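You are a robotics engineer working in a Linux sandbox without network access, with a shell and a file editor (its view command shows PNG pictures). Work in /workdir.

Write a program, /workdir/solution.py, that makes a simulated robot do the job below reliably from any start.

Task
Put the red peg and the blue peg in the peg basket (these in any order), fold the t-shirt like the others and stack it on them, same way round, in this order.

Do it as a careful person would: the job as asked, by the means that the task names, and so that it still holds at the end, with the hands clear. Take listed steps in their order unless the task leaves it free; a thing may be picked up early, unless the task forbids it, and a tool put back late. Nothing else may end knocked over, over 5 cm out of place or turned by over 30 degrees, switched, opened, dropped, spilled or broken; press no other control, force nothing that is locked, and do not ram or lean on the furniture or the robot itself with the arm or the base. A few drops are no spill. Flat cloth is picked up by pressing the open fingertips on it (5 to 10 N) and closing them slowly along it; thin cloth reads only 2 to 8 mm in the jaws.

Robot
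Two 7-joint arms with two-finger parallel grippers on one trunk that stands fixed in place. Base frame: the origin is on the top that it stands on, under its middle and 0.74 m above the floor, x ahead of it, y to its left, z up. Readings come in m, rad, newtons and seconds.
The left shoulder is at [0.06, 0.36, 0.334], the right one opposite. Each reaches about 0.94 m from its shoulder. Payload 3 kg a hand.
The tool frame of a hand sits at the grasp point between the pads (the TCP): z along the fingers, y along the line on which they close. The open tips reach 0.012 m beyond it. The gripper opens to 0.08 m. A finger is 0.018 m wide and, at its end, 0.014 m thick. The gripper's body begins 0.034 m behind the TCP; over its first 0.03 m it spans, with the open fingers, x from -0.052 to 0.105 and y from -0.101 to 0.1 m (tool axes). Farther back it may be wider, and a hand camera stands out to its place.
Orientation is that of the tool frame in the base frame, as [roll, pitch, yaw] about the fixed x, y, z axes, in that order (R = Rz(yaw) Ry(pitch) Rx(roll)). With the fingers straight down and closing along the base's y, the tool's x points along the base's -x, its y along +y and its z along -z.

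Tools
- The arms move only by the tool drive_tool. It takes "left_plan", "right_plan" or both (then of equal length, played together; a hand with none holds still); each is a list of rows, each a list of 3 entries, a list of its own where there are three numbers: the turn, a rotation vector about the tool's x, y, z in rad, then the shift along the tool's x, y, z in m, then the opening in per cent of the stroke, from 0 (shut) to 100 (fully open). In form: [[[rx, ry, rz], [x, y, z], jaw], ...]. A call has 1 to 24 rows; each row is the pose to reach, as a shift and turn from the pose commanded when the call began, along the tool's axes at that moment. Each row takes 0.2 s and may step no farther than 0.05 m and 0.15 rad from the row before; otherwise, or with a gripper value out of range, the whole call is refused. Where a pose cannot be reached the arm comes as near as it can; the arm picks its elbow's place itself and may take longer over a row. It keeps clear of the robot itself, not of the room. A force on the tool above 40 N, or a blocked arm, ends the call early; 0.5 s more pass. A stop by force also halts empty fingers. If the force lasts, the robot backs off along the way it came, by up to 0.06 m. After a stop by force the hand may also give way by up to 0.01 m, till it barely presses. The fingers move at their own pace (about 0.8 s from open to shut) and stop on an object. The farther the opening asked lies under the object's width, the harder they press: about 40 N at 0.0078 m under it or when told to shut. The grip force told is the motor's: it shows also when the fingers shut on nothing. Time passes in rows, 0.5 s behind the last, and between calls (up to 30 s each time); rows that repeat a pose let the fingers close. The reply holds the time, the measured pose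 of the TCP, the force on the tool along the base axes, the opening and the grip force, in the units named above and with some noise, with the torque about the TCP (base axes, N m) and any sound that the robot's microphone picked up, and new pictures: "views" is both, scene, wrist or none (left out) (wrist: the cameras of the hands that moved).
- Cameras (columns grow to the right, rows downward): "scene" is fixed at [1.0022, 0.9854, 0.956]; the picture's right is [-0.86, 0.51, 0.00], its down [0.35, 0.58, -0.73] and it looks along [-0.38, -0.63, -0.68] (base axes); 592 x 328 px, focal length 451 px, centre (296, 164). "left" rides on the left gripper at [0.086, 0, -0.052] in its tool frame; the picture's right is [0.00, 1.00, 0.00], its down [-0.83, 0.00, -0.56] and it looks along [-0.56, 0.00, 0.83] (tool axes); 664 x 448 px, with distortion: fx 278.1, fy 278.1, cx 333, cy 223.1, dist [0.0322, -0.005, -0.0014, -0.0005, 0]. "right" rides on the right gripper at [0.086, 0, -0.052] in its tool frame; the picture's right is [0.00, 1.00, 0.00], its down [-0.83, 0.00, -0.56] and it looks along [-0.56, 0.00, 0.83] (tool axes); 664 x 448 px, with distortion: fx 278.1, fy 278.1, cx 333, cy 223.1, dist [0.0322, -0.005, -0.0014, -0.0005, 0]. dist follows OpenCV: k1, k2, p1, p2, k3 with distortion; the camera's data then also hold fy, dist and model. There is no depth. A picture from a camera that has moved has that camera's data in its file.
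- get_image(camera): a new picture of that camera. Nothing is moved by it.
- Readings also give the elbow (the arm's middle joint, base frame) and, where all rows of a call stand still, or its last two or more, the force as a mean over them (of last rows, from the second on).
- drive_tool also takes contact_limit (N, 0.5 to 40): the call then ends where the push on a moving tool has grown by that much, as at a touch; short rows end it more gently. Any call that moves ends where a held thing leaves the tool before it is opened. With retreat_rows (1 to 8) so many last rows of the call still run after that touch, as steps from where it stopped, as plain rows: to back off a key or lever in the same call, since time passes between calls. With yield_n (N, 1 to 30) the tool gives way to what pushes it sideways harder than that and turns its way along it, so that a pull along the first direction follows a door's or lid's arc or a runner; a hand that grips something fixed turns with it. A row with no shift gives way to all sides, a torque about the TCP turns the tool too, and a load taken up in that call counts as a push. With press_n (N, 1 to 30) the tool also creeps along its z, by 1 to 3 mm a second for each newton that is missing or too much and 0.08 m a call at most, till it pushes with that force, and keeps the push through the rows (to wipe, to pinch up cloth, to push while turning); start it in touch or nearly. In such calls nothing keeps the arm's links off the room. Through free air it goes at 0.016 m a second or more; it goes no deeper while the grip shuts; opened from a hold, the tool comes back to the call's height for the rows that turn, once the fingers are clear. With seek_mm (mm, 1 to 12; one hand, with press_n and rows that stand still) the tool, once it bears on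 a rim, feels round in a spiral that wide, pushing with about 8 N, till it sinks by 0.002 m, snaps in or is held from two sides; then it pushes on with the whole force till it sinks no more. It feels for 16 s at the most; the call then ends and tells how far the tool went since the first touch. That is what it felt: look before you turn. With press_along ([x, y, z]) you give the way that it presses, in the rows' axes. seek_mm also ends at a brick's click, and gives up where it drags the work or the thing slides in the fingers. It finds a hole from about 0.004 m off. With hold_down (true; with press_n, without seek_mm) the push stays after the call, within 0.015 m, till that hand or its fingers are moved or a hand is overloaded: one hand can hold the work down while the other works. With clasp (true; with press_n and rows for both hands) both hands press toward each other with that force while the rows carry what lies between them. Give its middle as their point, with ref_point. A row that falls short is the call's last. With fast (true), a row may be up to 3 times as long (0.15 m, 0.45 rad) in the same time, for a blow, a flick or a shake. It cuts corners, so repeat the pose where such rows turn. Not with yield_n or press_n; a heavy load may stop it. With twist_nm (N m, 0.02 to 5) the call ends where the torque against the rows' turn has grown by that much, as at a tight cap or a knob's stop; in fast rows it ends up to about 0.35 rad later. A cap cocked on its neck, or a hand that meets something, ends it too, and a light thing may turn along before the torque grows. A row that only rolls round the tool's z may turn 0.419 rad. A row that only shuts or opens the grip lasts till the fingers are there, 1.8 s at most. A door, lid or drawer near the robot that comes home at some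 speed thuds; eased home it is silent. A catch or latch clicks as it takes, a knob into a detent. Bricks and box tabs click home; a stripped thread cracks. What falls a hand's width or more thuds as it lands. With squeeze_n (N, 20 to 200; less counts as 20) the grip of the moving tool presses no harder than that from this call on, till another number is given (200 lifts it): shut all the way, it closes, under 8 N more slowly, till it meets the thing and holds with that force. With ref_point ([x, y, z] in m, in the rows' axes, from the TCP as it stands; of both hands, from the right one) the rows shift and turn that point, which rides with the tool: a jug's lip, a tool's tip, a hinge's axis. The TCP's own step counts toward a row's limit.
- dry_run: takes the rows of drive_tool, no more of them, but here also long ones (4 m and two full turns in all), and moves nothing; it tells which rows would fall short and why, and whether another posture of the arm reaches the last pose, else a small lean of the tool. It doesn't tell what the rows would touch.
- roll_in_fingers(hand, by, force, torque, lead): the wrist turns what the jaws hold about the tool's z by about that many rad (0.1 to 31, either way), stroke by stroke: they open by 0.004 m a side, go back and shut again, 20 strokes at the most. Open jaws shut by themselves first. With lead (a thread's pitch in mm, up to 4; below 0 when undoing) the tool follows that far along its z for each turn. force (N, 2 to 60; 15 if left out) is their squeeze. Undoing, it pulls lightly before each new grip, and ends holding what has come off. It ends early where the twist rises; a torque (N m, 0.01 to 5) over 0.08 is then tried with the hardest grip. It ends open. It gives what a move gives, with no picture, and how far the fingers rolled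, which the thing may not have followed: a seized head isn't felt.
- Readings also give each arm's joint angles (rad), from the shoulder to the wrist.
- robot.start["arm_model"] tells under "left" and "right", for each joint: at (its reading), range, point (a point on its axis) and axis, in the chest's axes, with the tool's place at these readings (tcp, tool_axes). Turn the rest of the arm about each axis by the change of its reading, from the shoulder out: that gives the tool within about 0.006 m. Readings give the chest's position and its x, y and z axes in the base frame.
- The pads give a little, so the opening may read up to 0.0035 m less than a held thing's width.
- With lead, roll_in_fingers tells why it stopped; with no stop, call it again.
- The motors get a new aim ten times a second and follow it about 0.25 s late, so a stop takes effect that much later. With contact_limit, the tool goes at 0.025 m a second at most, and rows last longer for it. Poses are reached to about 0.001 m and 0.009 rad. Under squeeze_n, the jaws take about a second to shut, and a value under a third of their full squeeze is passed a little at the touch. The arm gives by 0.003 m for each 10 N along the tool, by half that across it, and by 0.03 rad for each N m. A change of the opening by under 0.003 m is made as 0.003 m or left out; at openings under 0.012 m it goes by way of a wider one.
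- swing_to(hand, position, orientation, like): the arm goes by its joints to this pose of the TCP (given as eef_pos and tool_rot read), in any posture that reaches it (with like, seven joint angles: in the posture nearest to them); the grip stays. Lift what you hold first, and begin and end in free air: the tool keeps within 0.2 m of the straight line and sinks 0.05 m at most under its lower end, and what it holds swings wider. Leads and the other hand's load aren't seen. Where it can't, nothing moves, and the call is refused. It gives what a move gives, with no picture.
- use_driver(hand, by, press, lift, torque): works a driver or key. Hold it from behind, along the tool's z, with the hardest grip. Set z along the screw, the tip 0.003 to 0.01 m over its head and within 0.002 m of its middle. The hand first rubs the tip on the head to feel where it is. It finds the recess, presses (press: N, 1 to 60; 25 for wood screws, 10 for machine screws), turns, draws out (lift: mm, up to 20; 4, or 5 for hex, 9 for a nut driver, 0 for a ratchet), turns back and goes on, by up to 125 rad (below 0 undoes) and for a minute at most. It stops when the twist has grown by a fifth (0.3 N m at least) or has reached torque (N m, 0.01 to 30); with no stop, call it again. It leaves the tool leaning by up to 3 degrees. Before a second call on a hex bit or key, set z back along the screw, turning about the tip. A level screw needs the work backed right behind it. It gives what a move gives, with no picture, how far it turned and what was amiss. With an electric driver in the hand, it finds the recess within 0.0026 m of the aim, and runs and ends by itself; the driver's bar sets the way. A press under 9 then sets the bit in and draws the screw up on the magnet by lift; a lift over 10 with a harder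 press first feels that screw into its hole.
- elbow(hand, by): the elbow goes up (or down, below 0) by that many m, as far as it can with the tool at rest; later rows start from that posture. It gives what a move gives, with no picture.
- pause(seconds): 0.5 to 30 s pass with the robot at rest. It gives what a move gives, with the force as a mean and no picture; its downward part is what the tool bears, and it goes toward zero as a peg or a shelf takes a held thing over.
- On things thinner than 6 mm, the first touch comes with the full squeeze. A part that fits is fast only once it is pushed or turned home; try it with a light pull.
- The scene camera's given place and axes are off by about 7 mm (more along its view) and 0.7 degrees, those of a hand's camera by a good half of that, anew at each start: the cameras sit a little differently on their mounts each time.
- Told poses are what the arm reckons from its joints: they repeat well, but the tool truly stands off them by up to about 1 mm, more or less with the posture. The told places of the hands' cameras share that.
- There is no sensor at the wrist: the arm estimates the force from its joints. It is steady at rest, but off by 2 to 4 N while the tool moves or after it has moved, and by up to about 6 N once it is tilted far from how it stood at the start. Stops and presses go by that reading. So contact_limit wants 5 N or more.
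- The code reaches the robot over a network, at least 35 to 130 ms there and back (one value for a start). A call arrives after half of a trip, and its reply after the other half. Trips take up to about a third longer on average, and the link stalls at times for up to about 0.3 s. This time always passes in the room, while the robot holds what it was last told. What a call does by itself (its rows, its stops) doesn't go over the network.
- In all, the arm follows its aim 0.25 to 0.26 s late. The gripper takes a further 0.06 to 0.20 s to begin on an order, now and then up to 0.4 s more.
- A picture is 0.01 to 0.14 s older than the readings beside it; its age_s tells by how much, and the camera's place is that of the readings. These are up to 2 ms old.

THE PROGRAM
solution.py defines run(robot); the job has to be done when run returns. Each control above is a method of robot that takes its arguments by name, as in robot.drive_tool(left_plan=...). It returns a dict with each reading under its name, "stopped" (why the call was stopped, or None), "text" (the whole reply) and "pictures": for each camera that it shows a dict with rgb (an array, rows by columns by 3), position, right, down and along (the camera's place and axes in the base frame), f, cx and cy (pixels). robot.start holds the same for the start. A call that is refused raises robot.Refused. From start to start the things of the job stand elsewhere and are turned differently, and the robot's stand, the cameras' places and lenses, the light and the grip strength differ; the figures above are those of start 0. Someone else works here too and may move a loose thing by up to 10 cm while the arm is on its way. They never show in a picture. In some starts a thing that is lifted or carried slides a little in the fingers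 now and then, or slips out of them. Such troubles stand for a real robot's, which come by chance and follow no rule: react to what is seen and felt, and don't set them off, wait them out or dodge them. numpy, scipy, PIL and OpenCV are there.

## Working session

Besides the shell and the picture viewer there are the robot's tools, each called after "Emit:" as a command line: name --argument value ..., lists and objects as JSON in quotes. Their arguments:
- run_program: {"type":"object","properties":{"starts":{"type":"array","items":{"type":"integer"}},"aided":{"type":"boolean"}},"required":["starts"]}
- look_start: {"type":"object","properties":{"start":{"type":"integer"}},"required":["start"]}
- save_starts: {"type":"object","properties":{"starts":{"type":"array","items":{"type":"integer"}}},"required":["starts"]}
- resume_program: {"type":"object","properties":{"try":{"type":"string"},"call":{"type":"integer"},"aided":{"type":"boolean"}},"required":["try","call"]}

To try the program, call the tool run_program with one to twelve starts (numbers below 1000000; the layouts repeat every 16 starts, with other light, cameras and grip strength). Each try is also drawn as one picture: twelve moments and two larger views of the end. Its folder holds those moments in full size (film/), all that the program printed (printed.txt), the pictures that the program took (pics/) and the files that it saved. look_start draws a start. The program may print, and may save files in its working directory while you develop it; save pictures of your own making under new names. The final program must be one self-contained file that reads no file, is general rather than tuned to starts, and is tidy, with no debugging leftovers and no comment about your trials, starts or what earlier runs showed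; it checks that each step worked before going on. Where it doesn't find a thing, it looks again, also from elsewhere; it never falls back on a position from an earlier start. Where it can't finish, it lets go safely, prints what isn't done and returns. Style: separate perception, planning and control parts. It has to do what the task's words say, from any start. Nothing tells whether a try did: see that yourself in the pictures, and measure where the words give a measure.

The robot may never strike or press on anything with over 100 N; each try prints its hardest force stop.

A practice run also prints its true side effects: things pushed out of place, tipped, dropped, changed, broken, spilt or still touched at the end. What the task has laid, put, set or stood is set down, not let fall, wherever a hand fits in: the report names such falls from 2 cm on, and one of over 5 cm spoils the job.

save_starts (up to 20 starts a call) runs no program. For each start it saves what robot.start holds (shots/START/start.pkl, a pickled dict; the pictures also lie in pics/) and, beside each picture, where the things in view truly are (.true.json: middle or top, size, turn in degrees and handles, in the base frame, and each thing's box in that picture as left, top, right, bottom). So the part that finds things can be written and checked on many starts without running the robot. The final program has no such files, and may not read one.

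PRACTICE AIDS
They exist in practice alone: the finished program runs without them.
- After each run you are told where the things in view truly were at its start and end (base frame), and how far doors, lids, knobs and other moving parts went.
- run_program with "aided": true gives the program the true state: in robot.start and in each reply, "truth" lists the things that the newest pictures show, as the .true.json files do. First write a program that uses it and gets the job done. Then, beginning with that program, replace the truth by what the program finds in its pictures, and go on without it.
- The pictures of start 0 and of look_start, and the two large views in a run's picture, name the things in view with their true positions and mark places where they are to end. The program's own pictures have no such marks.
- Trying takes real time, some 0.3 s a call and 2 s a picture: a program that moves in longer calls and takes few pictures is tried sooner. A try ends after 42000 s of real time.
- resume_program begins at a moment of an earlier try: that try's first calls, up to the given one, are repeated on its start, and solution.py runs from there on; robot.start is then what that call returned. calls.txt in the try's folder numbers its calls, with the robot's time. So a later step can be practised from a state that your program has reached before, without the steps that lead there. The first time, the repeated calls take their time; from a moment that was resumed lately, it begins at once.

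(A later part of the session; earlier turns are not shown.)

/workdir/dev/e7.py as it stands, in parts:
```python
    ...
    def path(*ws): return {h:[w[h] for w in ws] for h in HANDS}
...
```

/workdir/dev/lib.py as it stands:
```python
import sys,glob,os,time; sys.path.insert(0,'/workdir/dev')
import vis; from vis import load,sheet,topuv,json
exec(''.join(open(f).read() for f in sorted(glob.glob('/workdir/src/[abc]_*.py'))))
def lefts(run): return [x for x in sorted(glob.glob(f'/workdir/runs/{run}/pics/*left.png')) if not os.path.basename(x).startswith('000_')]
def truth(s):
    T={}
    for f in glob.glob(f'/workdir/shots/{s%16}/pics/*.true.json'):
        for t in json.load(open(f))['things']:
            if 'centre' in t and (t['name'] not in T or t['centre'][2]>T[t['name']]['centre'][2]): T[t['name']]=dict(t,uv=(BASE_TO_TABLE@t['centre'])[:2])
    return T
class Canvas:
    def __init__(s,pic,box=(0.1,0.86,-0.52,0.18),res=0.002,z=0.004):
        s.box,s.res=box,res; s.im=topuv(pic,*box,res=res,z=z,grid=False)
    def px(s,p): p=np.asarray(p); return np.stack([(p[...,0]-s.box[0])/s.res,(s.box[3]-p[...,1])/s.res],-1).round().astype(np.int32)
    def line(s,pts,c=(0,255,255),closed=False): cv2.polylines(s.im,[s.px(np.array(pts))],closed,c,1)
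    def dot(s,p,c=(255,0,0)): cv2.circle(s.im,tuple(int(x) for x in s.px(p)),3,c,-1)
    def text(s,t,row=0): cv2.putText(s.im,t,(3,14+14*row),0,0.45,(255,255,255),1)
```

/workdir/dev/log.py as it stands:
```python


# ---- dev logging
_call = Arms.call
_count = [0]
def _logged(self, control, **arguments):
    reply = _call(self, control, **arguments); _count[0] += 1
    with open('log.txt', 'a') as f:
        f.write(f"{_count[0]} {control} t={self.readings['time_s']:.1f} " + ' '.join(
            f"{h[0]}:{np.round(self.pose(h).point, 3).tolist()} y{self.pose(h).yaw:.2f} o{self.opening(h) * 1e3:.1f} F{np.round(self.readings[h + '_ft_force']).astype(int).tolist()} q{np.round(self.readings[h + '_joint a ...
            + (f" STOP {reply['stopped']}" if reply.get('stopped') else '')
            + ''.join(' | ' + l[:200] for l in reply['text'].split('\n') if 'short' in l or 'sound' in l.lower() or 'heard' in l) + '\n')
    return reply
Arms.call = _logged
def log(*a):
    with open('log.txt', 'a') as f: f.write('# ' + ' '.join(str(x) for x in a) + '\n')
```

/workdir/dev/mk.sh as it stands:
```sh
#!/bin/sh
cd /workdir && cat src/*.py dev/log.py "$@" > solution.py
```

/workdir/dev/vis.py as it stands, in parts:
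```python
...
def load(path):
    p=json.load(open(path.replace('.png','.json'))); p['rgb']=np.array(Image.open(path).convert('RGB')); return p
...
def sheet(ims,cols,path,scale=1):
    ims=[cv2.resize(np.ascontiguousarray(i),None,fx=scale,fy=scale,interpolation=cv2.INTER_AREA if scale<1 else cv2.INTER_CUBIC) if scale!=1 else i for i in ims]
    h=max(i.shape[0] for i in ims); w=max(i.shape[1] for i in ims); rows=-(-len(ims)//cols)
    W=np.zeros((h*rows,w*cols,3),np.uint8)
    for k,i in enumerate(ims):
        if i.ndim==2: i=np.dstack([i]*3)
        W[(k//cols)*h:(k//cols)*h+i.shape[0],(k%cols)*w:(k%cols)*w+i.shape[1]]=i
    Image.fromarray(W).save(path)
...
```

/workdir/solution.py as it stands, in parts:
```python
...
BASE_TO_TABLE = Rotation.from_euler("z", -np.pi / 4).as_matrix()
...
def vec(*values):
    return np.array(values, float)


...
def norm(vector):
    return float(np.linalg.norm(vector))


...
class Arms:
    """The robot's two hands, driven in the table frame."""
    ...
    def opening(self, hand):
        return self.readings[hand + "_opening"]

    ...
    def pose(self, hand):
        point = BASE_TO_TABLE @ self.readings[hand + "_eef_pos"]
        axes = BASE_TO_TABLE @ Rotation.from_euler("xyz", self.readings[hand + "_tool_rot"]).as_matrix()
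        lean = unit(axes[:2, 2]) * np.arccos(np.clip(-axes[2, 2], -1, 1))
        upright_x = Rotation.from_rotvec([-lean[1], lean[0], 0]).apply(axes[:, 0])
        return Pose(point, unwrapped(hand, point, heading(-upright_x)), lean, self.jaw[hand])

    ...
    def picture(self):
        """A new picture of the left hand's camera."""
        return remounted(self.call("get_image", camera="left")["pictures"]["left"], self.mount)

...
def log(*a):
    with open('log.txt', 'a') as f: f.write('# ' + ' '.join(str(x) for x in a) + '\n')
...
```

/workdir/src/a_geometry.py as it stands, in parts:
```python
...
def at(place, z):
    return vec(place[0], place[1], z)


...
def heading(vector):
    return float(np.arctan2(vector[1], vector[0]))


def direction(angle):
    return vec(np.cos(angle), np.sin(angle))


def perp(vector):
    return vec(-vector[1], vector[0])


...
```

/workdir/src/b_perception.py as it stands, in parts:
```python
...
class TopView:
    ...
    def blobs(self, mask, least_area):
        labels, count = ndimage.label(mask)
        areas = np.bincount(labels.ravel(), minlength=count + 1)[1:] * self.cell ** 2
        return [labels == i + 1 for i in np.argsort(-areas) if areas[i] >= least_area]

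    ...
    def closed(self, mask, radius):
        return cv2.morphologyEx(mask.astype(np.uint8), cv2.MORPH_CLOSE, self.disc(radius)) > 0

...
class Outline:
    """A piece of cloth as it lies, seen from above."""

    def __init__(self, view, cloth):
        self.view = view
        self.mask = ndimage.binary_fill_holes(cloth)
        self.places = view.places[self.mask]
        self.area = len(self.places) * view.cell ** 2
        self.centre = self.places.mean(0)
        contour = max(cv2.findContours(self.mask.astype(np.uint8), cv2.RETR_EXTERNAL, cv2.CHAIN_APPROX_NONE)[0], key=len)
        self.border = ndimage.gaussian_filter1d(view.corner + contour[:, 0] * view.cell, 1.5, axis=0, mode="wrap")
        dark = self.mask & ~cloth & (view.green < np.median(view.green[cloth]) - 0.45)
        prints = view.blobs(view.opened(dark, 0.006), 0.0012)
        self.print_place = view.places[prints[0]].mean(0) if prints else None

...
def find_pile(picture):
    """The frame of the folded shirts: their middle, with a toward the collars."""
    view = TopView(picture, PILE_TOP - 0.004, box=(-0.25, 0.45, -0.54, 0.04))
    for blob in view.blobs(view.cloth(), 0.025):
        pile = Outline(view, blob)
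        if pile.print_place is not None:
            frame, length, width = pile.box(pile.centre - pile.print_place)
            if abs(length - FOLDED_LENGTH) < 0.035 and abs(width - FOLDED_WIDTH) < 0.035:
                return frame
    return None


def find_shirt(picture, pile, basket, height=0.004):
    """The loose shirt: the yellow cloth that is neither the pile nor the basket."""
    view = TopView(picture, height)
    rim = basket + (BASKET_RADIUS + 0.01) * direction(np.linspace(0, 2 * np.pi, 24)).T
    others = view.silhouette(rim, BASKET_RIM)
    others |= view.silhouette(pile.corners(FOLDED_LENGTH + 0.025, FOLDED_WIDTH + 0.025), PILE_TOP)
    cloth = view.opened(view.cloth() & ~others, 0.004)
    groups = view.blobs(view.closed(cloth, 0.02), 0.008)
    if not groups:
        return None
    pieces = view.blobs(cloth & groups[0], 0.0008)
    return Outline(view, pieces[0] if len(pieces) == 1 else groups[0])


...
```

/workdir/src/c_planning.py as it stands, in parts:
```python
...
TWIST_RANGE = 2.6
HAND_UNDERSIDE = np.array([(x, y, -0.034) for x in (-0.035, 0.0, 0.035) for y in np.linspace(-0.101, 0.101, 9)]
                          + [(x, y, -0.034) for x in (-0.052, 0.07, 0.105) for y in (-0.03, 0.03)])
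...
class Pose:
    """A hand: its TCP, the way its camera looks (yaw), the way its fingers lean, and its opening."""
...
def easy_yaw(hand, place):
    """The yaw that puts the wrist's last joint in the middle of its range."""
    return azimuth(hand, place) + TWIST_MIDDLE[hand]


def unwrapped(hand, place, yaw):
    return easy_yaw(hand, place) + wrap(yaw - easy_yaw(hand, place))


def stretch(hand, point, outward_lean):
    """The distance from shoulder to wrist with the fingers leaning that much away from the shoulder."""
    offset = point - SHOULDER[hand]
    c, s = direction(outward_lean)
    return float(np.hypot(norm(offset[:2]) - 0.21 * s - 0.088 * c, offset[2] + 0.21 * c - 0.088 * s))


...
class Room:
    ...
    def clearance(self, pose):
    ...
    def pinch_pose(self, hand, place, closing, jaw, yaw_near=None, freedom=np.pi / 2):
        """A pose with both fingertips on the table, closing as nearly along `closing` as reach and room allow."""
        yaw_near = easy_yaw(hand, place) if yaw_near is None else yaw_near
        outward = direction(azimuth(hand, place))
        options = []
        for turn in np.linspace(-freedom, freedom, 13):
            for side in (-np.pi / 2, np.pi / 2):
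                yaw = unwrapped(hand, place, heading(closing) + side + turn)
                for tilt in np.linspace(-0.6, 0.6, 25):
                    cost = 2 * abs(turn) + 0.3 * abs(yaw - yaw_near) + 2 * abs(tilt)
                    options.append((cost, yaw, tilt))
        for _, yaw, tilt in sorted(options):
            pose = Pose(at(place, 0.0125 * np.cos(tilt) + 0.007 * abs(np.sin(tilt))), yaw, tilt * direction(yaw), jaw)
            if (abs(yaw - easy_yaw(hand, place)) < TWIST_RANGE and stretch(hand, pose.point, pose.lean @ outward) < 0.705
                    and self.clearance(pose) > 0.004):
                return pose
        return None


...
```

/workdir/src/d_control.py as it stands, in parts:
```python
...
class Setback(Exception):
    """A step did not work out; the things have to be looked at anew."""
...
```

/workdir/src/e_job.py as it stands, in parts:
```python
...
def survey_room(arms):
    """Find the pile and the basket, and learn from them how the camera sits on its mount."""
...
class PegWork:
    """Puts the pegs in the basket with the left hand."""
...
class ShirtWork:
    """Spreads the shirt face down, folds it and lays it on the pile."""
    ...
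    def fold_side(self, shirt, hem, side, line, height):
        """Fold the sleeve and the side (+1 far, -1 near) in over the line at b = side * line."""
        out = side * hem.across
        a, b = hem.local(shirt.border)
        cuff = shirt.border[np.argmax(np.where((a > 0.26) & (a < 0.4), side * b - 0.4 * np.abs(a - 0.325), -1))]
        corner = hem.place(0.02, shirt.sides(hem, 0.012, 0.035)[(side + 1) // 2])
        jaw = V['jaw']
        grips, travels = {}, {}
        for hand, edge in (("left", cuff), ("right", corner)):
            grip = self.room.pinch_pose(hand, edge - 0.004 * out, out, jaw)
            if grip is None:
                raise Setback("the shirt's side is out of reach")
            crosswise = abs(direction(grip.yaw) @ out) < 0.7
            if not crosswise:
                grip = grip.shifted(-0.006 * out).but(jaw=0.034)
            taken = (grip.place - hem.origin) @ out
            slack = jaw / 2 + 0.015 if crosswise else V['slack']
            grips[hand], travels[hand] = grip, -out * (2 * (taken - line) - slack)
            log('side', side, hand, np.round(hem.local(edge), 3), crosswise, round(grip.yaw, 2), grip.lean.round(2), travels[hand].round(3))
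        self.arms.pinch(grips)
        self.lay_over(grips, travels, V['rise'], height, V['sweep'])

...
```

View /workdir/view/a.png

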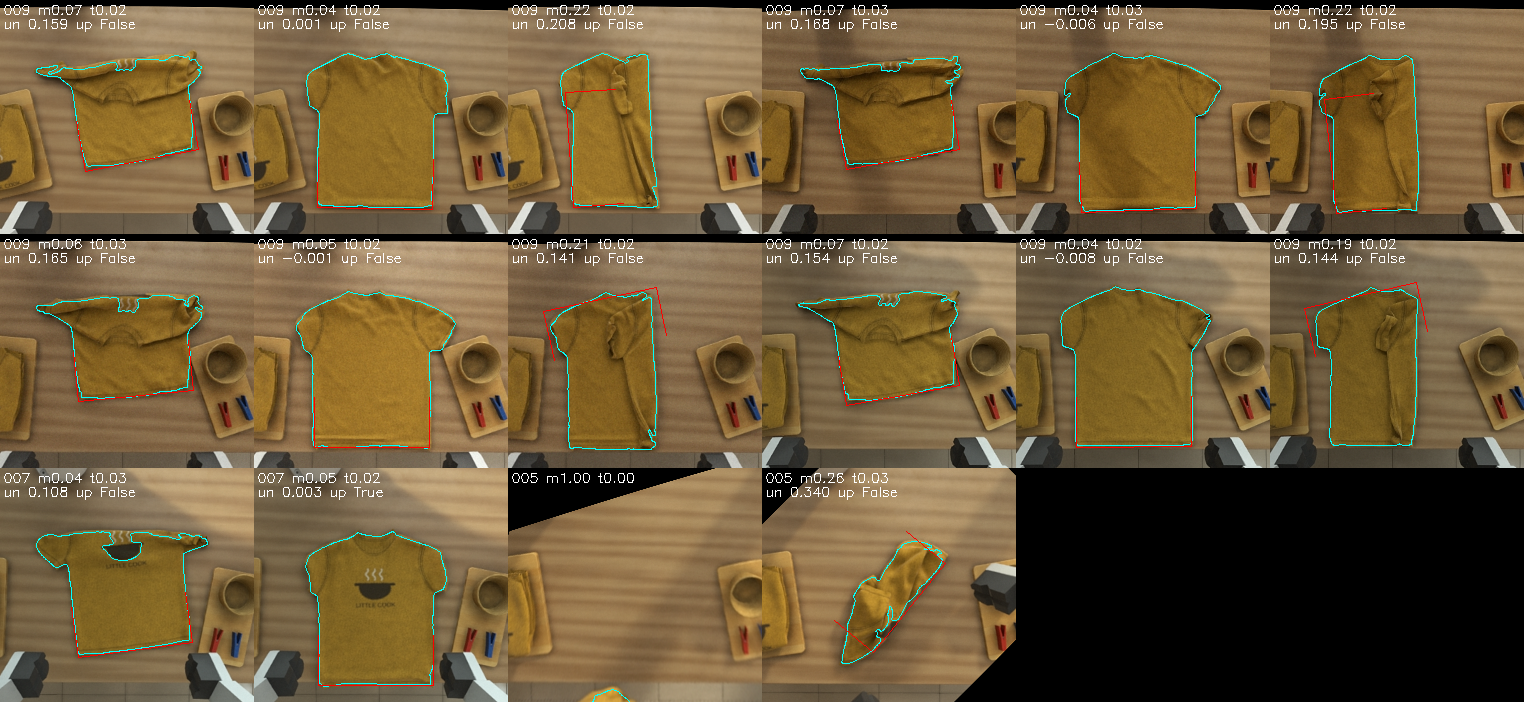

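```bash
cd /workdir && python - <<'E'
s=open('src/b_perception.py').read()
s=s.replace('''    groups = view.blobs(view.closed(cloth, 0.02), 0.008)
    if not groups:
        return None
    pieces = view.blobs(cloth & groups[0], 0.0008)
    return Outline(view, pieces[0] if len(pieces) == 1 else groups[0])
''','''    pieces = view.blobs(view.closed(cloth, 0.012), 0.008)
    return Outline(view, pieces[0]) if pieces else None
''')
s=s.replace('''    def __init__(self, view, cloth):
        self.view = view
        self.mask = ndimage.binary_fill_holes(cloth)
''','''    def __init__(self, view, piece):
        self.view = view
        self.mask = ndimage.binary_fill_holes(piece)
        cloth = piece & view.cloth()
''')
s=s.replace("dark = self.mask & ~cloth & (view.green < np.median(view.green[cloth]) - 0.45)","dark = self.mask & (view.yellowness < 0.25) & (view.green < np.median(view.green[cloth]) - 0.45)")
s=s.replace("for blob in view.blobs(view.cloth(), 0.025):","for blob in view.blobs(view.closed(view.cloth(), 0.006), 0.025):")
open('src/b_perception.py','w').write(s)
E
cat > dev/var.py <<'E'
V = {}
VARIANTS = [dict(jaw=0.028, slack=0.01, rise=0.6, sweep=0.03), dict(jaw=0.028, slack=0.0, rise=0.6, sweep=0.0),
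            dict(jaw=0.022, slack=0.01, rise=0.8, sweep=0.045), dict(jaw=0.036, slack=0.0, rise=0.45, sweep=0.045)]
def VAR(room):
    known = [vec(0.812, -0.189), vec(0.766, -0.181), vec(0.798, -0.186), vec(0.753, -0.207)]
    piles = [36, 58, 53, 41]
    return VARIANTS[int(np.argmin([norm(room.basket - k) / 0.005 + abs(np.degrees(room.pile.angle) - 45 - p) / 2 for k, p in zip(known, piles)]))]
E
cat > dev/mock.py <<'E'
import sys,os,pickle,glob,traceback; sys.path.insert(0,'/workdir/dev')
import numpy as np
from vis import load
from scipy.spatial.transform import Rotation as Ro
os.makedirs('/tmp/mock',exist_ok=True); os.chdir('/tmp/mock')
if os.path.exists('log.txt'): os.remove('log.txt')
def lefts(run): return [load(x) for x in sorted(glob.glob(f'/workdir/runs/{run}/pics/*left.png')) if not os.path.basename(x).startswith('000_')]
class Robot:
    class Refused(Exception): pass
    def __init__(s):
        s.start=pickle.load(open('/workdir/shots/1/start.pkl','rb')); s.st={k:v for k,v in s.start.items() if k!='pictures'}; s.seq=[]; s.width=0.003
    def rep(s,**k): return dict(s.st,stopped=None,text='',**k)
    def drive_tool(s,left_plan=None,right_plan=None,**k):
        for h,plan in (('left',left_plan),('right',right_plan)):
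            if plan is None: continue
            assert 1<=len(plan)<=24
            pr,pp=Ro.identity(),np.zeros(3)
            for r,p,j in plan:
                assert 0<=j<=100
                if np.linalg.norm(np.array(p)-pp)>0.05 or (pr.inv()*Ro.from_rotvec(r)).magnitude()>0.15: print('ROW TOO LONG',h); raise s.Refused('row')
                pr,pp=Ro.from_rotvec(r),np.array(p)
            R=Ro.from_euler('xyz',s.st[h+'_tool_rot']); s.st[h+'_eef_pos']=(np.array(s.st[h+'_eef_pos'])+R.apply(pp)).tolist(); s.st[h+'_tool_rot']=(R*pr).as_euler('xyz').tolist()
            s.st[h+'_opening']=max(j*0.0008,s.width)
        s.st['time_s']+=0.5+0.2*len(plan or left_plan); return s.rep()
    def swing_to(s,**k): return s.rep()
    def pause(s,**k): return s.rep()
    def get_image(s,camera):
        if camera!='left': return s.rep()
        p=s.seq.pop(0) if len(s.seq)>1 else s.seq[0]
        return s.rep(pictures={'left':{k:(np.array(v) if isinstance(v,list) else v) for k,v in p.items()}})
exec(open('/workdir/solution.py').read())
r=Robot(); a=lefts('008_start17'); f=lefts('009_start1')
r.seq=[a[0],a[1],a[0],a[2]]; arms=Arms(r); room=survey_room(arms); print(room)
if 'V' in globals(): V.update(VARIANTS[0])
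r.width=0.015; print(PegWork(arms,room).do()); r.width=0.003; t=r.st['time_s']
r.seq=[a[0],lefts('005_start6')[-1],f[3],f[4],lefts('007_start10')[0],f[0],f[1],f[2],f[3],f[4],f[5]]
ShirtWork(arms,room).do(); print(r.st['time_s']-t)
os.system('grep "^#" log.txt | tail -32 | cut -c1-220')
E
sh dev/mk.sh dev/var.py && python dev/mock.py
```

```text
# basket [ 0.76503368 -0.18438498] [ 0.76503368 -0.18438498]
# peg red Peg(place=array([ 0.76110039, -0.32954721]), axis=1.6595994663244829) floor 0.016
# basket [ 0.76503368 -0.18438498] [ 0.76503368 -0.18438498]
# peg red Peg(place=array([ 0.76110039, -0.32954721]), axis=1.6595994663244829) floor 0.016
# basket [ 0.76503368 -0.18438498] [ 0.76503368 -0.18438498]
# peg red Peg(place=array([ 0.76110039, -0.32954721]), axis=1.6595994663244829) floor 0.015999999999999986
# basket [ 0.76503368 -0.18438498] [ 0.76503368 -0.18438498]
# peg red Peg(place=array([ 0.76110039, -0.32954721]), axis=1.6595994663244829) floor 0.016
# basket [ 0.76503368 -0.18438498] [ 0.76503368 -0.18438498]
# peg red Peg(place=array([ 0.76110039, -0.32954721]), axis=1.6595994663244829) floor 0.016
# basket [ 0.76503368 -0.18438498] [ 0.76503368 -0.18438498]
# peg red Peg(place=array([ 0.76110039, -0.32954721]), axis=1.6595994663244829) floor 0.015999999999999986
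# basket [ 0.76503368 -0.18438498] [ 0.76503368 -0.18438498]
# peg red Peg(place=array([ 0.76110039, -0.32954721]), axis=1.6595994663244829) floor 0.016
# basket [ 0.76503368 -0.18438498] [ 0.76503368 -0.18438498]
# look 131 stage 0 misfit 1.0 length 0.231 area 0.025 None
# look 138 stage 1 misfit 0.243 length 0.451 area 0.049 None
# look 146 stage 2 misfit 1.0 length 0.481 area 0.067 None
# look 155 stage 3 misfit 0.37 length 0.284 area 0.036 None
# look 163 stage 4 misfit 0.041 length 0.547 area 0.131 [ 0.47506335 -0.06649441]
# look 178 stage 4 misfit 0.062 length 0.524 area 0.108 None
# placed False Frame(origin=array([ 0.5300475 , -0.29841876]), angle=np.float64(1.7567553820162178)) uneven 0.15545104802307902
# look 186 stage 4 misfit 0.041 length 0.548 area 0.166 None
# placed True Frame(origin=array([ 0.46563904, -0.44258724]), angle=np.float64(1.549419009382616)) uneven 0.0014494404203636568
# flat at 186
# side 1 left [0.313 0.215] False -0.81 [ 0.24 -0.25] [-0.185  0.004]
# side 1 right [0.02  0.174] False 2.6 [ 0.47 -0.29] [-0.104  0.002]
# after far [-0.17115188  0.08130355] [-0.17214494  0.06397215] [-0.21009167  0.05253249]
# side -1 left [ 0.324 -0.207] True -1.59 [-0.01 -0.25] [ 0.162 -0.003]
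# side -1 right [ 0.02  -0.172] True 1.55 [0.  0.2] [ 0.093 -0.002]
# after near [-0.07468218  0.07930401] [-0.08044384  0.06195123] [-0.08154377  0.05453203]
# bundle (Frame(origin=array([ 0.4632917, -0.0686802]), angle=np.float64(1.6992728686752567)), np.float64(0.24074188481469927), np.float64(0.18129740438302427))
Room(pile=Frame(origin=array([ 0.10288223, -0.27240184]), angle=np.float64(1.798068430272414)), basket=array([ 0.76503368, -0.18438498]))
['red', 'blue']
207.4000000000001
```

```bash
cd /workdir && python - <<'E'
s=open('src/c_planning.py').read()
s=s.replace("[(x, y, -0.034) for x in (-0.035, 0.0, 0.035)","[(x, y, -0.037) for x in (-0.035, 0.0, 0.035)")
old=s[s.index('        options = []'):s.index('        return None\n')]
s=s.replace(old,'''        yaws = [(turn, unwrapped(hand, place, heading(closing) + side + turn))
                for turn in np.linspace(-freedom, freedom, 9) for side in (-np.pi / 2, np.pi / 2)]
        options = [(2 * abs(turn) + 0.3 * abs(yaw - yaw_near) + 2 * abs(tilt) + 4 * abs(roll), yaw, tilt, roll)
                   for turn, yaw in yaws if abs(yaw - easy_yaw(hand, place)) < TWIST_RANGE
                   for tilt in np.linspace(-0.6, 0.6, 25) for roll in (0.0, -0.05, 0.05, -0.1, 0.1)]
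        for _, yaw, tilt, roll in sorted(options):
            pose = Pose(at(place, 0.0125 * np.cos(tilt) + 0.007 * abs(np.sin(tilt)) + 0.01 * abs(roll)), yaw,
                        tilt * direction(yaw) + roll * perp(direction(yaw)), jaw)
            if stretch(hand, pose.point, pose.lean @ outward) < 0.705 and self.clearance(pose) > 0.001:
                return pose
''')
open('src/c_planning.py','w').write(s)
s=open('src/e_job.py').read()
old=s[s.index("            grip = self.room.pinch_pose(hand, edge - 0.004"):s.index("            taken = (grip.place")]
s=s.replace(old,'''            grip = self.room.pinch_pose(hand, edge - 0.004 * out, out, jaw, freedom=0.5)
            crosswise = grip is not None and norm(grip.lean) < 0.3
            if not crosswise:
                grip = self.room.pinch_pose(hand, edge - 0.01 * out, hem.along, 0.034, freedom=0.3)
            if grip is None:
                raise Setback("the shirt's side is out of reach")
''')
open('src/e_job.py','w').write(s)
E
sh dev/mk.sh dev/var.py && python dev/mock.py | grep side
```

```text
# side 1 left [0.313 0.215] True -1.47 [ 0.12 -0.19] [-0.178  0.004]
# side 1 right [0.02  0.174] False 3.12 [ 0.45 -0.01] [-0.104  0.002]
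# side -1 left [ 0.324 -0.207] True -1.59 [-0.  -0.1] [ 0.162 -0.003]
# side -1 right [ 0.02  -0.172] True 1.55 [0.  0.1] [ 0.093 -0.002]
```

Emit:
run_program --starts '[32,33,41,37]'

```text
start 32: the program crashed; ended at 254 s after 127 calls; force stops 2, the hardest at 58 N; side effects: none; picture: runs/012_start32/film.png
truly, at the start (base frame, m): red peg middle [0.747, 0.301, 0.018], turned 23.0 degrees; peg basket top [0.708, 0.442, 0.015], turned -152.0 degrees; blue peg middle [0.8, 0.329, 0.018], turned 32.0 degrees; yellow t-shirt middle [0.446, 0.119, 0.035], its own corners (two of the hem, then the upper outer ends) [[0.5, 0.059, 0.002], [0.434, 0.1, 0.001], [0.504, 0.201, 0.001], [0.438, 0.025, 0.003]], the middle of its top edge [0.419, 0.221, 0.002], 17% lying open; peg basket middle [0.708, 0.442, 0.033], turned -152.0 degrees
truly, at the end (base frame, m): red peg middle [0.715, 0.447, 0.023], turned 27.0 degrees; peg basket top [0.705, 0.443, 0.015], turned -152.0 degrees; blue peg middle [0.695, 0.438, 0.023], turned 28.0 degrees; yellow t-shirt middle [0.449, 0.221, 0.006], its own corners (two of the hem, then the upper outer ends) [[0.365, -0.051, 0.022], [0.183, 0.163, 0.027], [0.405, 0.453, 0.016], [0.581, 0.175, 0.001]], the middle of its top edge [0.621, 0.352, 0.002], 86% lying open; folded yellow t-shirt middle [0.25, -0.11, 0.041], turned 30.0 degrees; folded yellow t-shirt middle [0.269, -0.106, 0.02], turned 36.0 degrees; shirt board middle [0.269, -0.111, 0.005], turned 38.0 degrees; napkin middle [-0.169, -0.042, 0.017], its own corners [[-0.13, -0.04, 0.001], [-0.124, -0.109, 0.015], [-0.219, -0.14, 0.001], [-0.186, 0.069, 0.001]], 30% lying open
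{'jaw': 0.028, 'slack': 0.01, 'rise': 0.6, 'sweep': 0.03}
[]
spreading: stopped in row 19 (right hand): the force on the tool passed its limit at 58 N (the readings are from after the stop); the commanded pose is now the measured one
spreading: stopped in row 23 (right hand): the force on the tool passed its limit at 54 N (the readings are from after the stop); the commanded pose is now the measured one
spreading: the left hand fell short of its goal
spreading: the left hand fell short of its goal
spreading: the left hand fell short of its goal
spreading: the left hand fell short of its goal
spreading: the left hand fell short of its goal
spreading: the left hand fell short of its goal
spreading: the left hand fell short of its goal
spreading: the left hand fell short of its goal
spreading: the left hand fell short of its goal
Traceback (most recent call last):
  File "solution.py", line 1044, in run
    ShirtWork(arms, room).do()
    ~~~~~~~~~~~~~~~~~~~~~~~~^^
  File "solution.py", line 1022, in do
    shirt, hem = self.spread()
                 ~~~~~~~~~~~^^
  File "solution.py", line 869, in spread
    raise Setback("the shirt could not be spread out")
<run_path>.Setback: the shirt could not be spread out

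start 33: the program crashed; ended at 203 s after 98 calls; force stops 1, the hardest at 50 N; side effects: tee is still touched; picture: runs/012_start33/film.png
truly, at the start (base frame, m): red peg middle [0.77, 0.308, 0.018], turned 51.0 degrees; peg basket top [0.67, 0.414, 0.015], turned -125.0 degrees; blue peg middle [0.804, 0.357, 0.018], turned 60.0 degrees; yellow t-shirt middle [0.473, 0.121, 0.035], its own corners (two of the hem, then the upper outer ends) [[0.419, 0.181, 0.002], [0.486, 0.141, 0.001], [0.415, 0.04, 0.001], [0.482, 0.215, 0.003]], the middle of its top edge [0.5, 0.019, 0.002], 17% lying open; peg basket middle [0.67, 0.414, 0.033], turned -125.0 degrees; peg board middle [0.726, 0.375, 0.005], turned 55.0 degrees; folded yellow t-shirt middle [0.267, -0.12, 0.041], turned 60.0 degrees
truly, at the end (base frame, m): red peg middle [0.679, 0.428, 0.023], turned 53.0 degrees; peg basket top [0.671, 0.419, 0.015], turned -126.0 degrees; blue peg middle [0.666, 0.409, 0.023], turned 50.0 degrees; yellow t-shirt middle [0.45, 0.149, 0.006], its own corners (two of the hem, then the upper outer ends) [[0.675, 0.045, 0.029], [0.532, -0.108, 0.002], [0.269, 0.099, 0.0], [0.405, 0.302, 0.024]], the middle of its top edge [0.307, 0.313, 0.002], 73% lying open; folded yellow t-shirt middle [0.267, -0.12, 0.041], turned 60.0 degrees; shirt board middle [0.261, -0.12, 0.005], turned 59.0 degrees; folded yellow t-shirt middle [0.251, -0.122, 0.02], turned 57.0 degrees; soup tray middle [0.262, 0.021, -0.319], turned 45.0 degrees; table ware board middle [0.474, 0.262, -0.325], turned 45.0 degrees
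{'jaw': 0.028, 'slack': 0.0, 'rise': 0.6, 'sweep': 0.0}
[]
Traceback (most recent call last):
  File "solution.py", line 1044, in run
    ShirtWork(arms, room).do()
    ~~~~~~~~~~~~~~~~~~~~~~~~^^
  File "solution.py", line 1027, in do
    self.fold_side(shirt, hem, -1, 0.107, 0.025)
    ~~~~~~~~~~~~~~^^^^^^^^^^^^^^^^^^^^^^^^^^^^^^
  File "solution.py", line 985, in fold_side
    self.arms.pinch(grips)
    ~~~~~~~~~~~~~~~^^^^^^^
  File "solution.py", line 629, in pinch
    self.play(rows)
    ~~~~~~~~~^^^^^^
  File "solution.py", line 591, in play
    raise Setback(stopped)
<run_path>.Setback: stopped in row 3 (left hand): the force on the tool passed its limit at 50 N (the readings are from after the stop); the commanded pose is now the measured one

start 41: the program crashed; ended at 394 s after 155 calls; force stops 0; side effects: pressed on window with the arm or base; picture: runs/012_start41/film.png
truly, at the start (base frame, m): red peg middle [0.745, 0.296, 0.018], turned 27.0 degrees; peg basket top [0.696, 0.433, 0.015], turned -148.0 degrees; blue peg middle [0.797, 0.327, 0.018], turned 36.0 degrees; yellow t-shirt middle [0.458, 0.105, 0.037], its own corners (two of the hem, then the upper outer ends) [[0.419, 0.048, 0.002], [0.429, 0.101, 0.002], [0.529, 0.189, 0.001], [0.493, 0.05, 0.005]], the middle of its top edge [0.487, 0.124, 0.058], 17% lying open; peg basket middle [0.696, 0.433, 0.033], turned -148.0 degrees; peg board middle [0.732, 0.375, 0.005], turned 32.0 degrees
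truly, at the end (base frame, m): red peg middle [0.71, 0.444, 0.023], turned 29.0 degrees; peg basket top [0.699, 0.439, 0.015], turned -150.0 degrees; blue peg middle [0.689, 0.432, 0.023], turned 26.0 degrees; yellow t-shirt middle [0.423, 0.233, 0.012], its own corners (two of the hem, then the upper outer ends) [[0.18, 0.141, 0.023], [0.397, 0.068, 0.007], [0.542, 0.43, 0.01], [0.543, 0.064, 0.006]], the middle of its top edge [0.555, 0.334, 0.002], 50% lying open; folded yellow t-shirt middle [0.246, -0.099, 0.041], turned 53.0 degrees; folded yellow t-shirt middle [0.231, -0.098, 0.02], turned 50.0 degrees; shirt board middle [0.24, -0.098, 0.005], turned 51.0 degrees; peg board middle [0.732, 0.375, 0.005], turned 32.0 degrees; napkin middle [-0.169, -0.042, 0.017], its own corners [[-0.13, -0.04, 0.001], [-0.124, -0.109, 0.015], [-0.219, -0.14, 0.001], [-0.186, 0.069, 0.001]], 30% lying open; peg basket middle [0.699, 0.439, 0.033], turned -150.0 degrees
{'jaw': 0.022, 'slack': 0.01, 'rise': 0.8, 'sweep': 0.045}
[]
spreading: stopped in row 18 (left hand): the arm was blocked; the commanded pose is now the measured one
spreading: stopped in row 18 (left hand): the arm was blocked; the commanded pose is now the measured one
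spreading: stopped in row 18 (left hand): the arm was blocked; the commanded pose is now the measured one
spreading: stopped in row 18 (left hand): the arm was blocked; the commanded pose is now the measured one
spreading: stopped in row 18 (left hand): the arm was blocked; the commanded pose is now the measured one
spreading: stopped in row 18 (left hand): the arm was blocked; the commanded pose is now the measured one
spreading: stopped in row 18 (left hand): the arm was blocked; the commanded pose is now the measured one
Traceback (most recent call last):
  File "solution.py", line 1044, in run
    ShirtWork(arms, room).do()
    ~~~~~~~~~~~~~~~~~~~~~~~~^^
  File "solution.py", line 1022, in do
    shirt, hem = self.spread()
                 ~~~~~~~~~~~^^
  File "solution.py", line 869, in spread
    raise Setback("the shirt could not be spread out")
<run_path>.Setback: the shirt could not be spread out

start 37: the program crashed; ended at 282 s after 124 calls; force stops 0; side effects: none; picture: runs/012_start37/film.png
truly, at the start (base frame, m): red peg middle [0.794, 0.296, 0.018], turned 59.0 degrees; peg basket top [0.679, 0.386, 0.015], turned -116.0 degrees; blue peg middle [0.82, 0.35, 0.018], turned 68.0 degrees; yellow t-shirt middle [0.473, 0.121, 0.035], its own corners (two of the hem, then the upper outer ends) [[0.419, 0.181, 0.002], [0.486, 0.141, 0.001], [0.415, 0.04, 0.001], [0.482, 0.215, 0.003]], the middle of its top edge [0.5, 0.019, 0.002], 17% lying open; peg basket middle [0.679, 0.386, 0.033], turned -116.0 degrees
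truly, at the end (base frame, m): red peg middle [0.682, 0.4, 0.023], turned 64.0 degrees; peg basket top [0.676, 0.389, 0.015], turned -117.0 degrees; blue peg middle [0.671, 0.378, 0.023], turned 61.0 degrees; yellow t-shirt middle [0.456, 0.149, 0.01], its own corners (two of the hem, then the upper outer ends) [[0.672, 0.04, 0.037], [0.577, -0.042, 0.016], [0.352, 0.172, 0.024], [0.398, 0.244, 0.028]], the middle of its top edge [0.285, 0.278, 0.002], 45% lying open; peg board middle [0.74, 0.356, 0.005], turned 64.0 degrees; peg basket middle [0.676, 0.389, 0.033], turned -117.0 degrees; folded yellow t-shirt middle [0.252, -0.141, 0.041], turned 41.0 degrees; folded yellow t-shirt middle [0.245, -0.134, 0.02], turned 39.0 degrees; shirt board middle [0.246, -0.138, 0.005], turned 40.0 degrees
{'jaw': 0.036, 'slack': 0.0, 'rise': 0.45, 'sweep': 0.045}
[]
Traceback (most recent call last):
  File "solution.py", line 1044, in run
    ShirtWork(arms, room).do()
    ~~~~~~~~~~~~~~~~~~~~~~~~^^
  File "solution.py", line 1030, in do
    self.fold_in_half(strip, hem)
    ~~~~~~~~~~~~~~~~~^^^^^^^^^^^^
  File "solution.py", line 997, in fold_in_half
    arms.pinch(grips)
    ~~~~~~~~~~^^^^^^^
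  File "solution.py", line 619, in pinch
    self.move({hand: [self.pose(hand).above(hover), grip.at_height(hover), grip.shifted((0, 0), 0.025)]
    ~~~~~~~~~^^^^^^^^^^^^^^^^^^^^^^^^^^^^^^^^^^^^^^^^^^^^^^^^^^^^^^^^^^^^^^^^^^^^^^^^^^^^^^^^^^^^^^^^^^
  File "solution.py", line 609, in move
    self.play(rows, **options)
    ~~~~~~~~~^^^^^^^^^^^^^^^^^
  File "solution.py", line 594, in play
    raise Setback(f"the {hand} hand fell short of its goal")
<run_path>.Setback: the right hand fell short of its goal
```

```bash
cd /workdir
cat > dev/strip.py <<'E'
exec(open('/workdir/dev/lib.py').read())
# survey pictures of runs, one row (or more) per start
cols=int(sys.argv[2]) if len(sys.argv)>2 else 7; res=float(sys.argv[3]) if len(sys.argv)>3 else 0.0033; lim=int(sys.argv[4]) if len(sys.argv)>4 else 14
out=[]
for d in sorted(glob.glob('/workdir/runs/%s*'%sys.argv[1])):
    row=[]
    for f in lefts(os.path.basename(d))[1:]:
        p=load(f); e=BASE_TO_TABLE@p['position']
        if abs(e[0]-0.46)<0.02 and e[2]>0.5:
            c=Canvas(p,box=(0.12,0.86,-0.5,0.18),res=res); c.text(d.split('start')[1]+' '+os.path.basename(f)[:3]); row.append(c.im)
    row=row[:lim]; row+=[np.zeros((9,9,3),np.uint8)]*(-len(row)%cols); out+=row
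sheet(out,cols,'/workdir/view/a.png')
E
python dev/strip.py 012; for s in 32 33 37 41; do echo == $s; grep '^#' runs/012_start$s/log.txt | cut -c1-150 | head -32; done
```

```text
== 32
# mount [ 0.0026  0.0016  0.0071 -0.004  -0.0035  0.005 ] [4, 4, 4]
# Room(pile=Frame(origin=array([ 0.11382042, -0.27425972]), angle=np.float64(1.428911492872908)), basket=array([ 0.81268634, -0.18621   ]))
# peg red Peg(place=array([ 0.74109278, -0.31520408]), axis=1.1920036917850731) floor 0.0232
# basket [ 0.81252501 -0.18610903] None
# peg blue Peg(place=array([ 0.79856678, -0.33416514]), axis=1.3594813074193537) floor 0.0232
# basket [ 0.81249443 -0.18633071] None
# look 48 stage 0 misfit 1.0 length 0.236 area 0.026 None
# look 55 stage 1 misfit 0.195 length 0.358 area 0.046 None
# look 63 stage 2 misfit 0.22 length 0.45 area 0.049 None
# look 72 stage 2 misfit 0.386 length 0.492 area 0.043 None
# look 80 stage 3 misfit 0.248 length 0.511 area 0.061 None
# look 88 stage 4 misfit 0.115 length 0.527 area 0.144 None
# placed False Frame(origin=array([ 0.25037011, -0.14860377]), angle=np.float64(-0.12028602414077749)) uneven 0.028072889115444255
# setback stopped in row 19 (right hand): the force on the tool passed its limit at 58 N (the readings are from after the stop); the commanded pose is
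# look 92 stage 4 misfit 0.112 length 0.526 area 0.144 None
# placed False Frame(origin=array([ 0.25014108, -0.14911012]), angle=np.float64(-0.11659430089208911)) uneven 0.02541132397305479
# setback stopped in row 23 (right hand): the force on the tool passed its limit at 54 N (the readings are from after the stop); the commanded pose is
# look 96 stage 4 misfit 0.114 length 0.526 area 0.144 None
# placed False Frame(origin=array([ 0.25045698, -0.14836812]), angle=np.float64(-0.12082429134505768)) uneven 0.027467261714860025
# setback the left hand fell short of its goal
# setback the left hand fell short of its goal
# setback the left hand fell short of its goal
# setback the left hand fell short of its goal
# setback the left hand fell short of its goal
# setback the left hand fell short of its goal
# setback the left hand fell short of its goal
# setback the left hand fell short of its goal
# setback the left hand fell short of its goal
== 33
# mount [-0.0039 -0.0005 -0.0007 -0.0075  0.0088 -0.006 ] [4, 4, 4]
# Room(pile=Frame(origin=array([ 0.10495189, -0.27374679]), angle=np.float64(1.815775422175701)), basket=array([ 0.76627712, -0.18185766]))
# peg red Peg(place=array([ 0.76290063, -0.33062686]), axis=1.678441779429071) floor 0.0241
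# basket [ 0.76601775 -0.18169255] None
# peg blue Peg(place=array([ 0.82326739, -0.32133049]), axis=1.8357616987781977) floor 0.0238
# basket [ 0.76830357 -0.18003583] None
# look 48 stage 0 misfit 1.0 length 0.231 area 0.025 None
# look 55 stage 1 misfit 0.33 length 0.337 area 0.047 None
# look 64 stage 2 misfit 0.194 length 0.473 area 0.063 None
# look 72 stage 3 misfit 0.188 length 0.481 area 0.115 [ 0.49354142 -0.13686915]
# look 80 stage 4 misfit 0.05 length 0.551 area 0.125 None
# placed False Frame(origin=array([ 0.50559584, -0.35366225]), angle=np.float64(1.6072835776258962)) uneven 0.1134627765533977
# look 88 stage 4 misfit 0.043 length 0.539 area 0.162 None
# placed True Frame(origin=array([ 0.4592216, -0.4496108]), angle=np.float64(1.5958062868878304)) uneven 0.004600205308051775
# flat at 88
# side 1 left [0.337 0.215] True -1.55 [ 0.05 -0.1 ] [-0.179 -0.004]
# side 1 right [0.02  0.175] False 0.03 [0.4  0.01] [-0.117 -0.003]
# after far [-0.1716017   0.09501471] [-0.17574806  0.10201495] [-0.21475905  0.11403863]
# side -1 left [ 0.325 -0.212] True -1.55 [-0.05 -0.  ] [0.174 0.004]
# side -1 right [ 0.02 -0.17] True 1.6 [-0.  0.] [0.09  0.002]
== 37
# mount [ 0.0041 -0.0012  0.0046  0.0004  0.0073 -0.0051] [4, 4, 4]
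# Room(pile=Frame(origin=array([ 0.08664766, -0.27887595]), angle=np.float64(1.48013673065031)), basket=array([ 0.75225033, -0.20828119]))
# peg red Peg(place=array([ 0.771748  , -0.35562912]), axis=1.8291071794229214) floor 0.0236
# basket [ 0.75229466 -0.20765762] None
# peg blue Peg(place=array([ 0.82958013, -0.33711563]), axis=1.9861292717504313) floor 0.0238
# basket [ 0.75360099 -0.20556372] None
# look 48 stage 0 misfit 1.0 length 0.234 area 0.027 None
# look 55 stage 1 misfit 0.342 length 0.287 area 0.045 None
# look 65 stage 1 misfit 0.138 length 0.442 area 0.066 None
# placed False Frame(origin=array([0.58274952, 0.09342974]), angle=np.float64(-1.0774502166231072)) uneven 0.26319409473444294
# look 73 stage 1 misfit 0.191 length 0.517 area 0.099 [ 0.48655314 -0.34472   ]
# look 82 stage 2 misfit 0.228 length 0.49 area 0.066 None
# look 90 stage 3 misfit 0.171 length 0.515 area 0.11 [ 0.50194722 -0.14038889]
# look 98 stage 4 misfit 0.055 length 0.55 area 0.124 None
# placed False Frame(origin=array([ 0.49684102, -0.34574644]), angle=np.float64(1.6277379181846836)) uneven 0.11953196897656221
# look 106 stage 4 misfit 0.045 length 0.536 area 0.162 None
# placed True Frame(origin=array([ 0.44154748, -0.45653614]), angle=np.float64(1.6021584271952234)) uneven 0.0005055936142078776
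# flat at 106
# side 1 left [0.348 0.211] True -1.54 [0. 0.] [-0.166 -0.005]
# side 1 right [0.02  0.175] False 0.03 [0.3  0.01] [-0.116 -0.004]
# after far [-0.1743155  0.0389874] [-0.17976382  0.06112158] [-0.21516212  0.07304118]
# side -1 left [ 0.326 -0.219] True -1.54 [ 0.  -0.1] [0.183 0.006]
# side -1 right [ 0.02  -0.171] True 1.6 [-0.   0.1] [0.087 0.003]
# after near [-0.06149649  0.07247289] [-0.09695751  0.07549098] [-0.12011476  0.08203676]
== 41
# mount [-0.0018  0.0012  0.0025 -0.0075  0.0058 -0.001 ] [4, 4, 4]
# Room(pile=Frame(origin=array([ 0.10396942, -0.24475387]), angle=np.float64(1.6951515436645757)), basket=array([ 0.79890764, -0.18489393]))
# peg red Peg(place=array([ 0.73461891, -0.31963944]), axis=1.2569694905800293) floor 0.0229
# basket [ 0.79922648 -0.18503848] None
# peg blue Peg(place=array([ 0.79303407, -0.33470937]), axis=1.4170482962225) floor 0.0229
# basket [ 0.80135096 -0.18340355] None
# look 48 stage 0 misfit 1.0 length 0.22 area 0.026 None
# look 55 stage 1 misfit 0.27 length 0.309 area 0.045 None
# look 65 stage 1 misfit 1.0 length 0.249 area 0.031 None
# look 75 stage 1 misfit 1.0 length 0.249 area 0.028 None
# look 85 stage 1 misfit 1.0 length 0.207 area 0.024 None
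# look 96 stage 1 misfit 1.0 length 0.216 area 0.022 None
# look 106 stage 1 misfit 1.0 length 0.226 area 0.024 None
# look 113 stage 1 misfit 0.193 length 0.457 area 0.063 None
# look 121 stage 2 misfit 0.209 length 0.477 area 0.06 None
# look 130 stage 3 misfit 0.249 length 0.494 area 0.087 None
# setback stopped in row 18 (left hand): the arm was blocked; the commanded pose is now the measured one
# look 134 stage 3 misfit 0.18 length 0.493 area 0.088 None
# setback stopped in row 18 (left hand): the arm was blocked; the commanded pose is now the measured one
# look 138 stage 3 misfit 0.179 length 0.493 area 0.087 None
# setback stopped in row 18 (left hand): the arm was blocked; the commanded pose is now the measured one
# look 142 stage 3 misfit 0.18 length 0.493 area 0.087 None
# setback stopped in row 18 (left hand): the arm was blocked; the commanded pose is now the measured one
# look 146 stage 3 misfit 0.248 length 0.494 area 0.087 None
# setback stopped in row 18 (left hand): the arm was blocked; the commanded pose is now the measured one
# look 150 stage 3 misfit 0.248 length 0.494 area 0.087 None
# setback stopped in row 18 (left hand): the arm was blocked; the commanded pose is now the measured one
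# look 154 stage 3 misfit 0.18 length 0.494 area 0.087 None
# setback stopped in row 18 (left hand): the arm was blocked; the commanded pose is now the measured one
```

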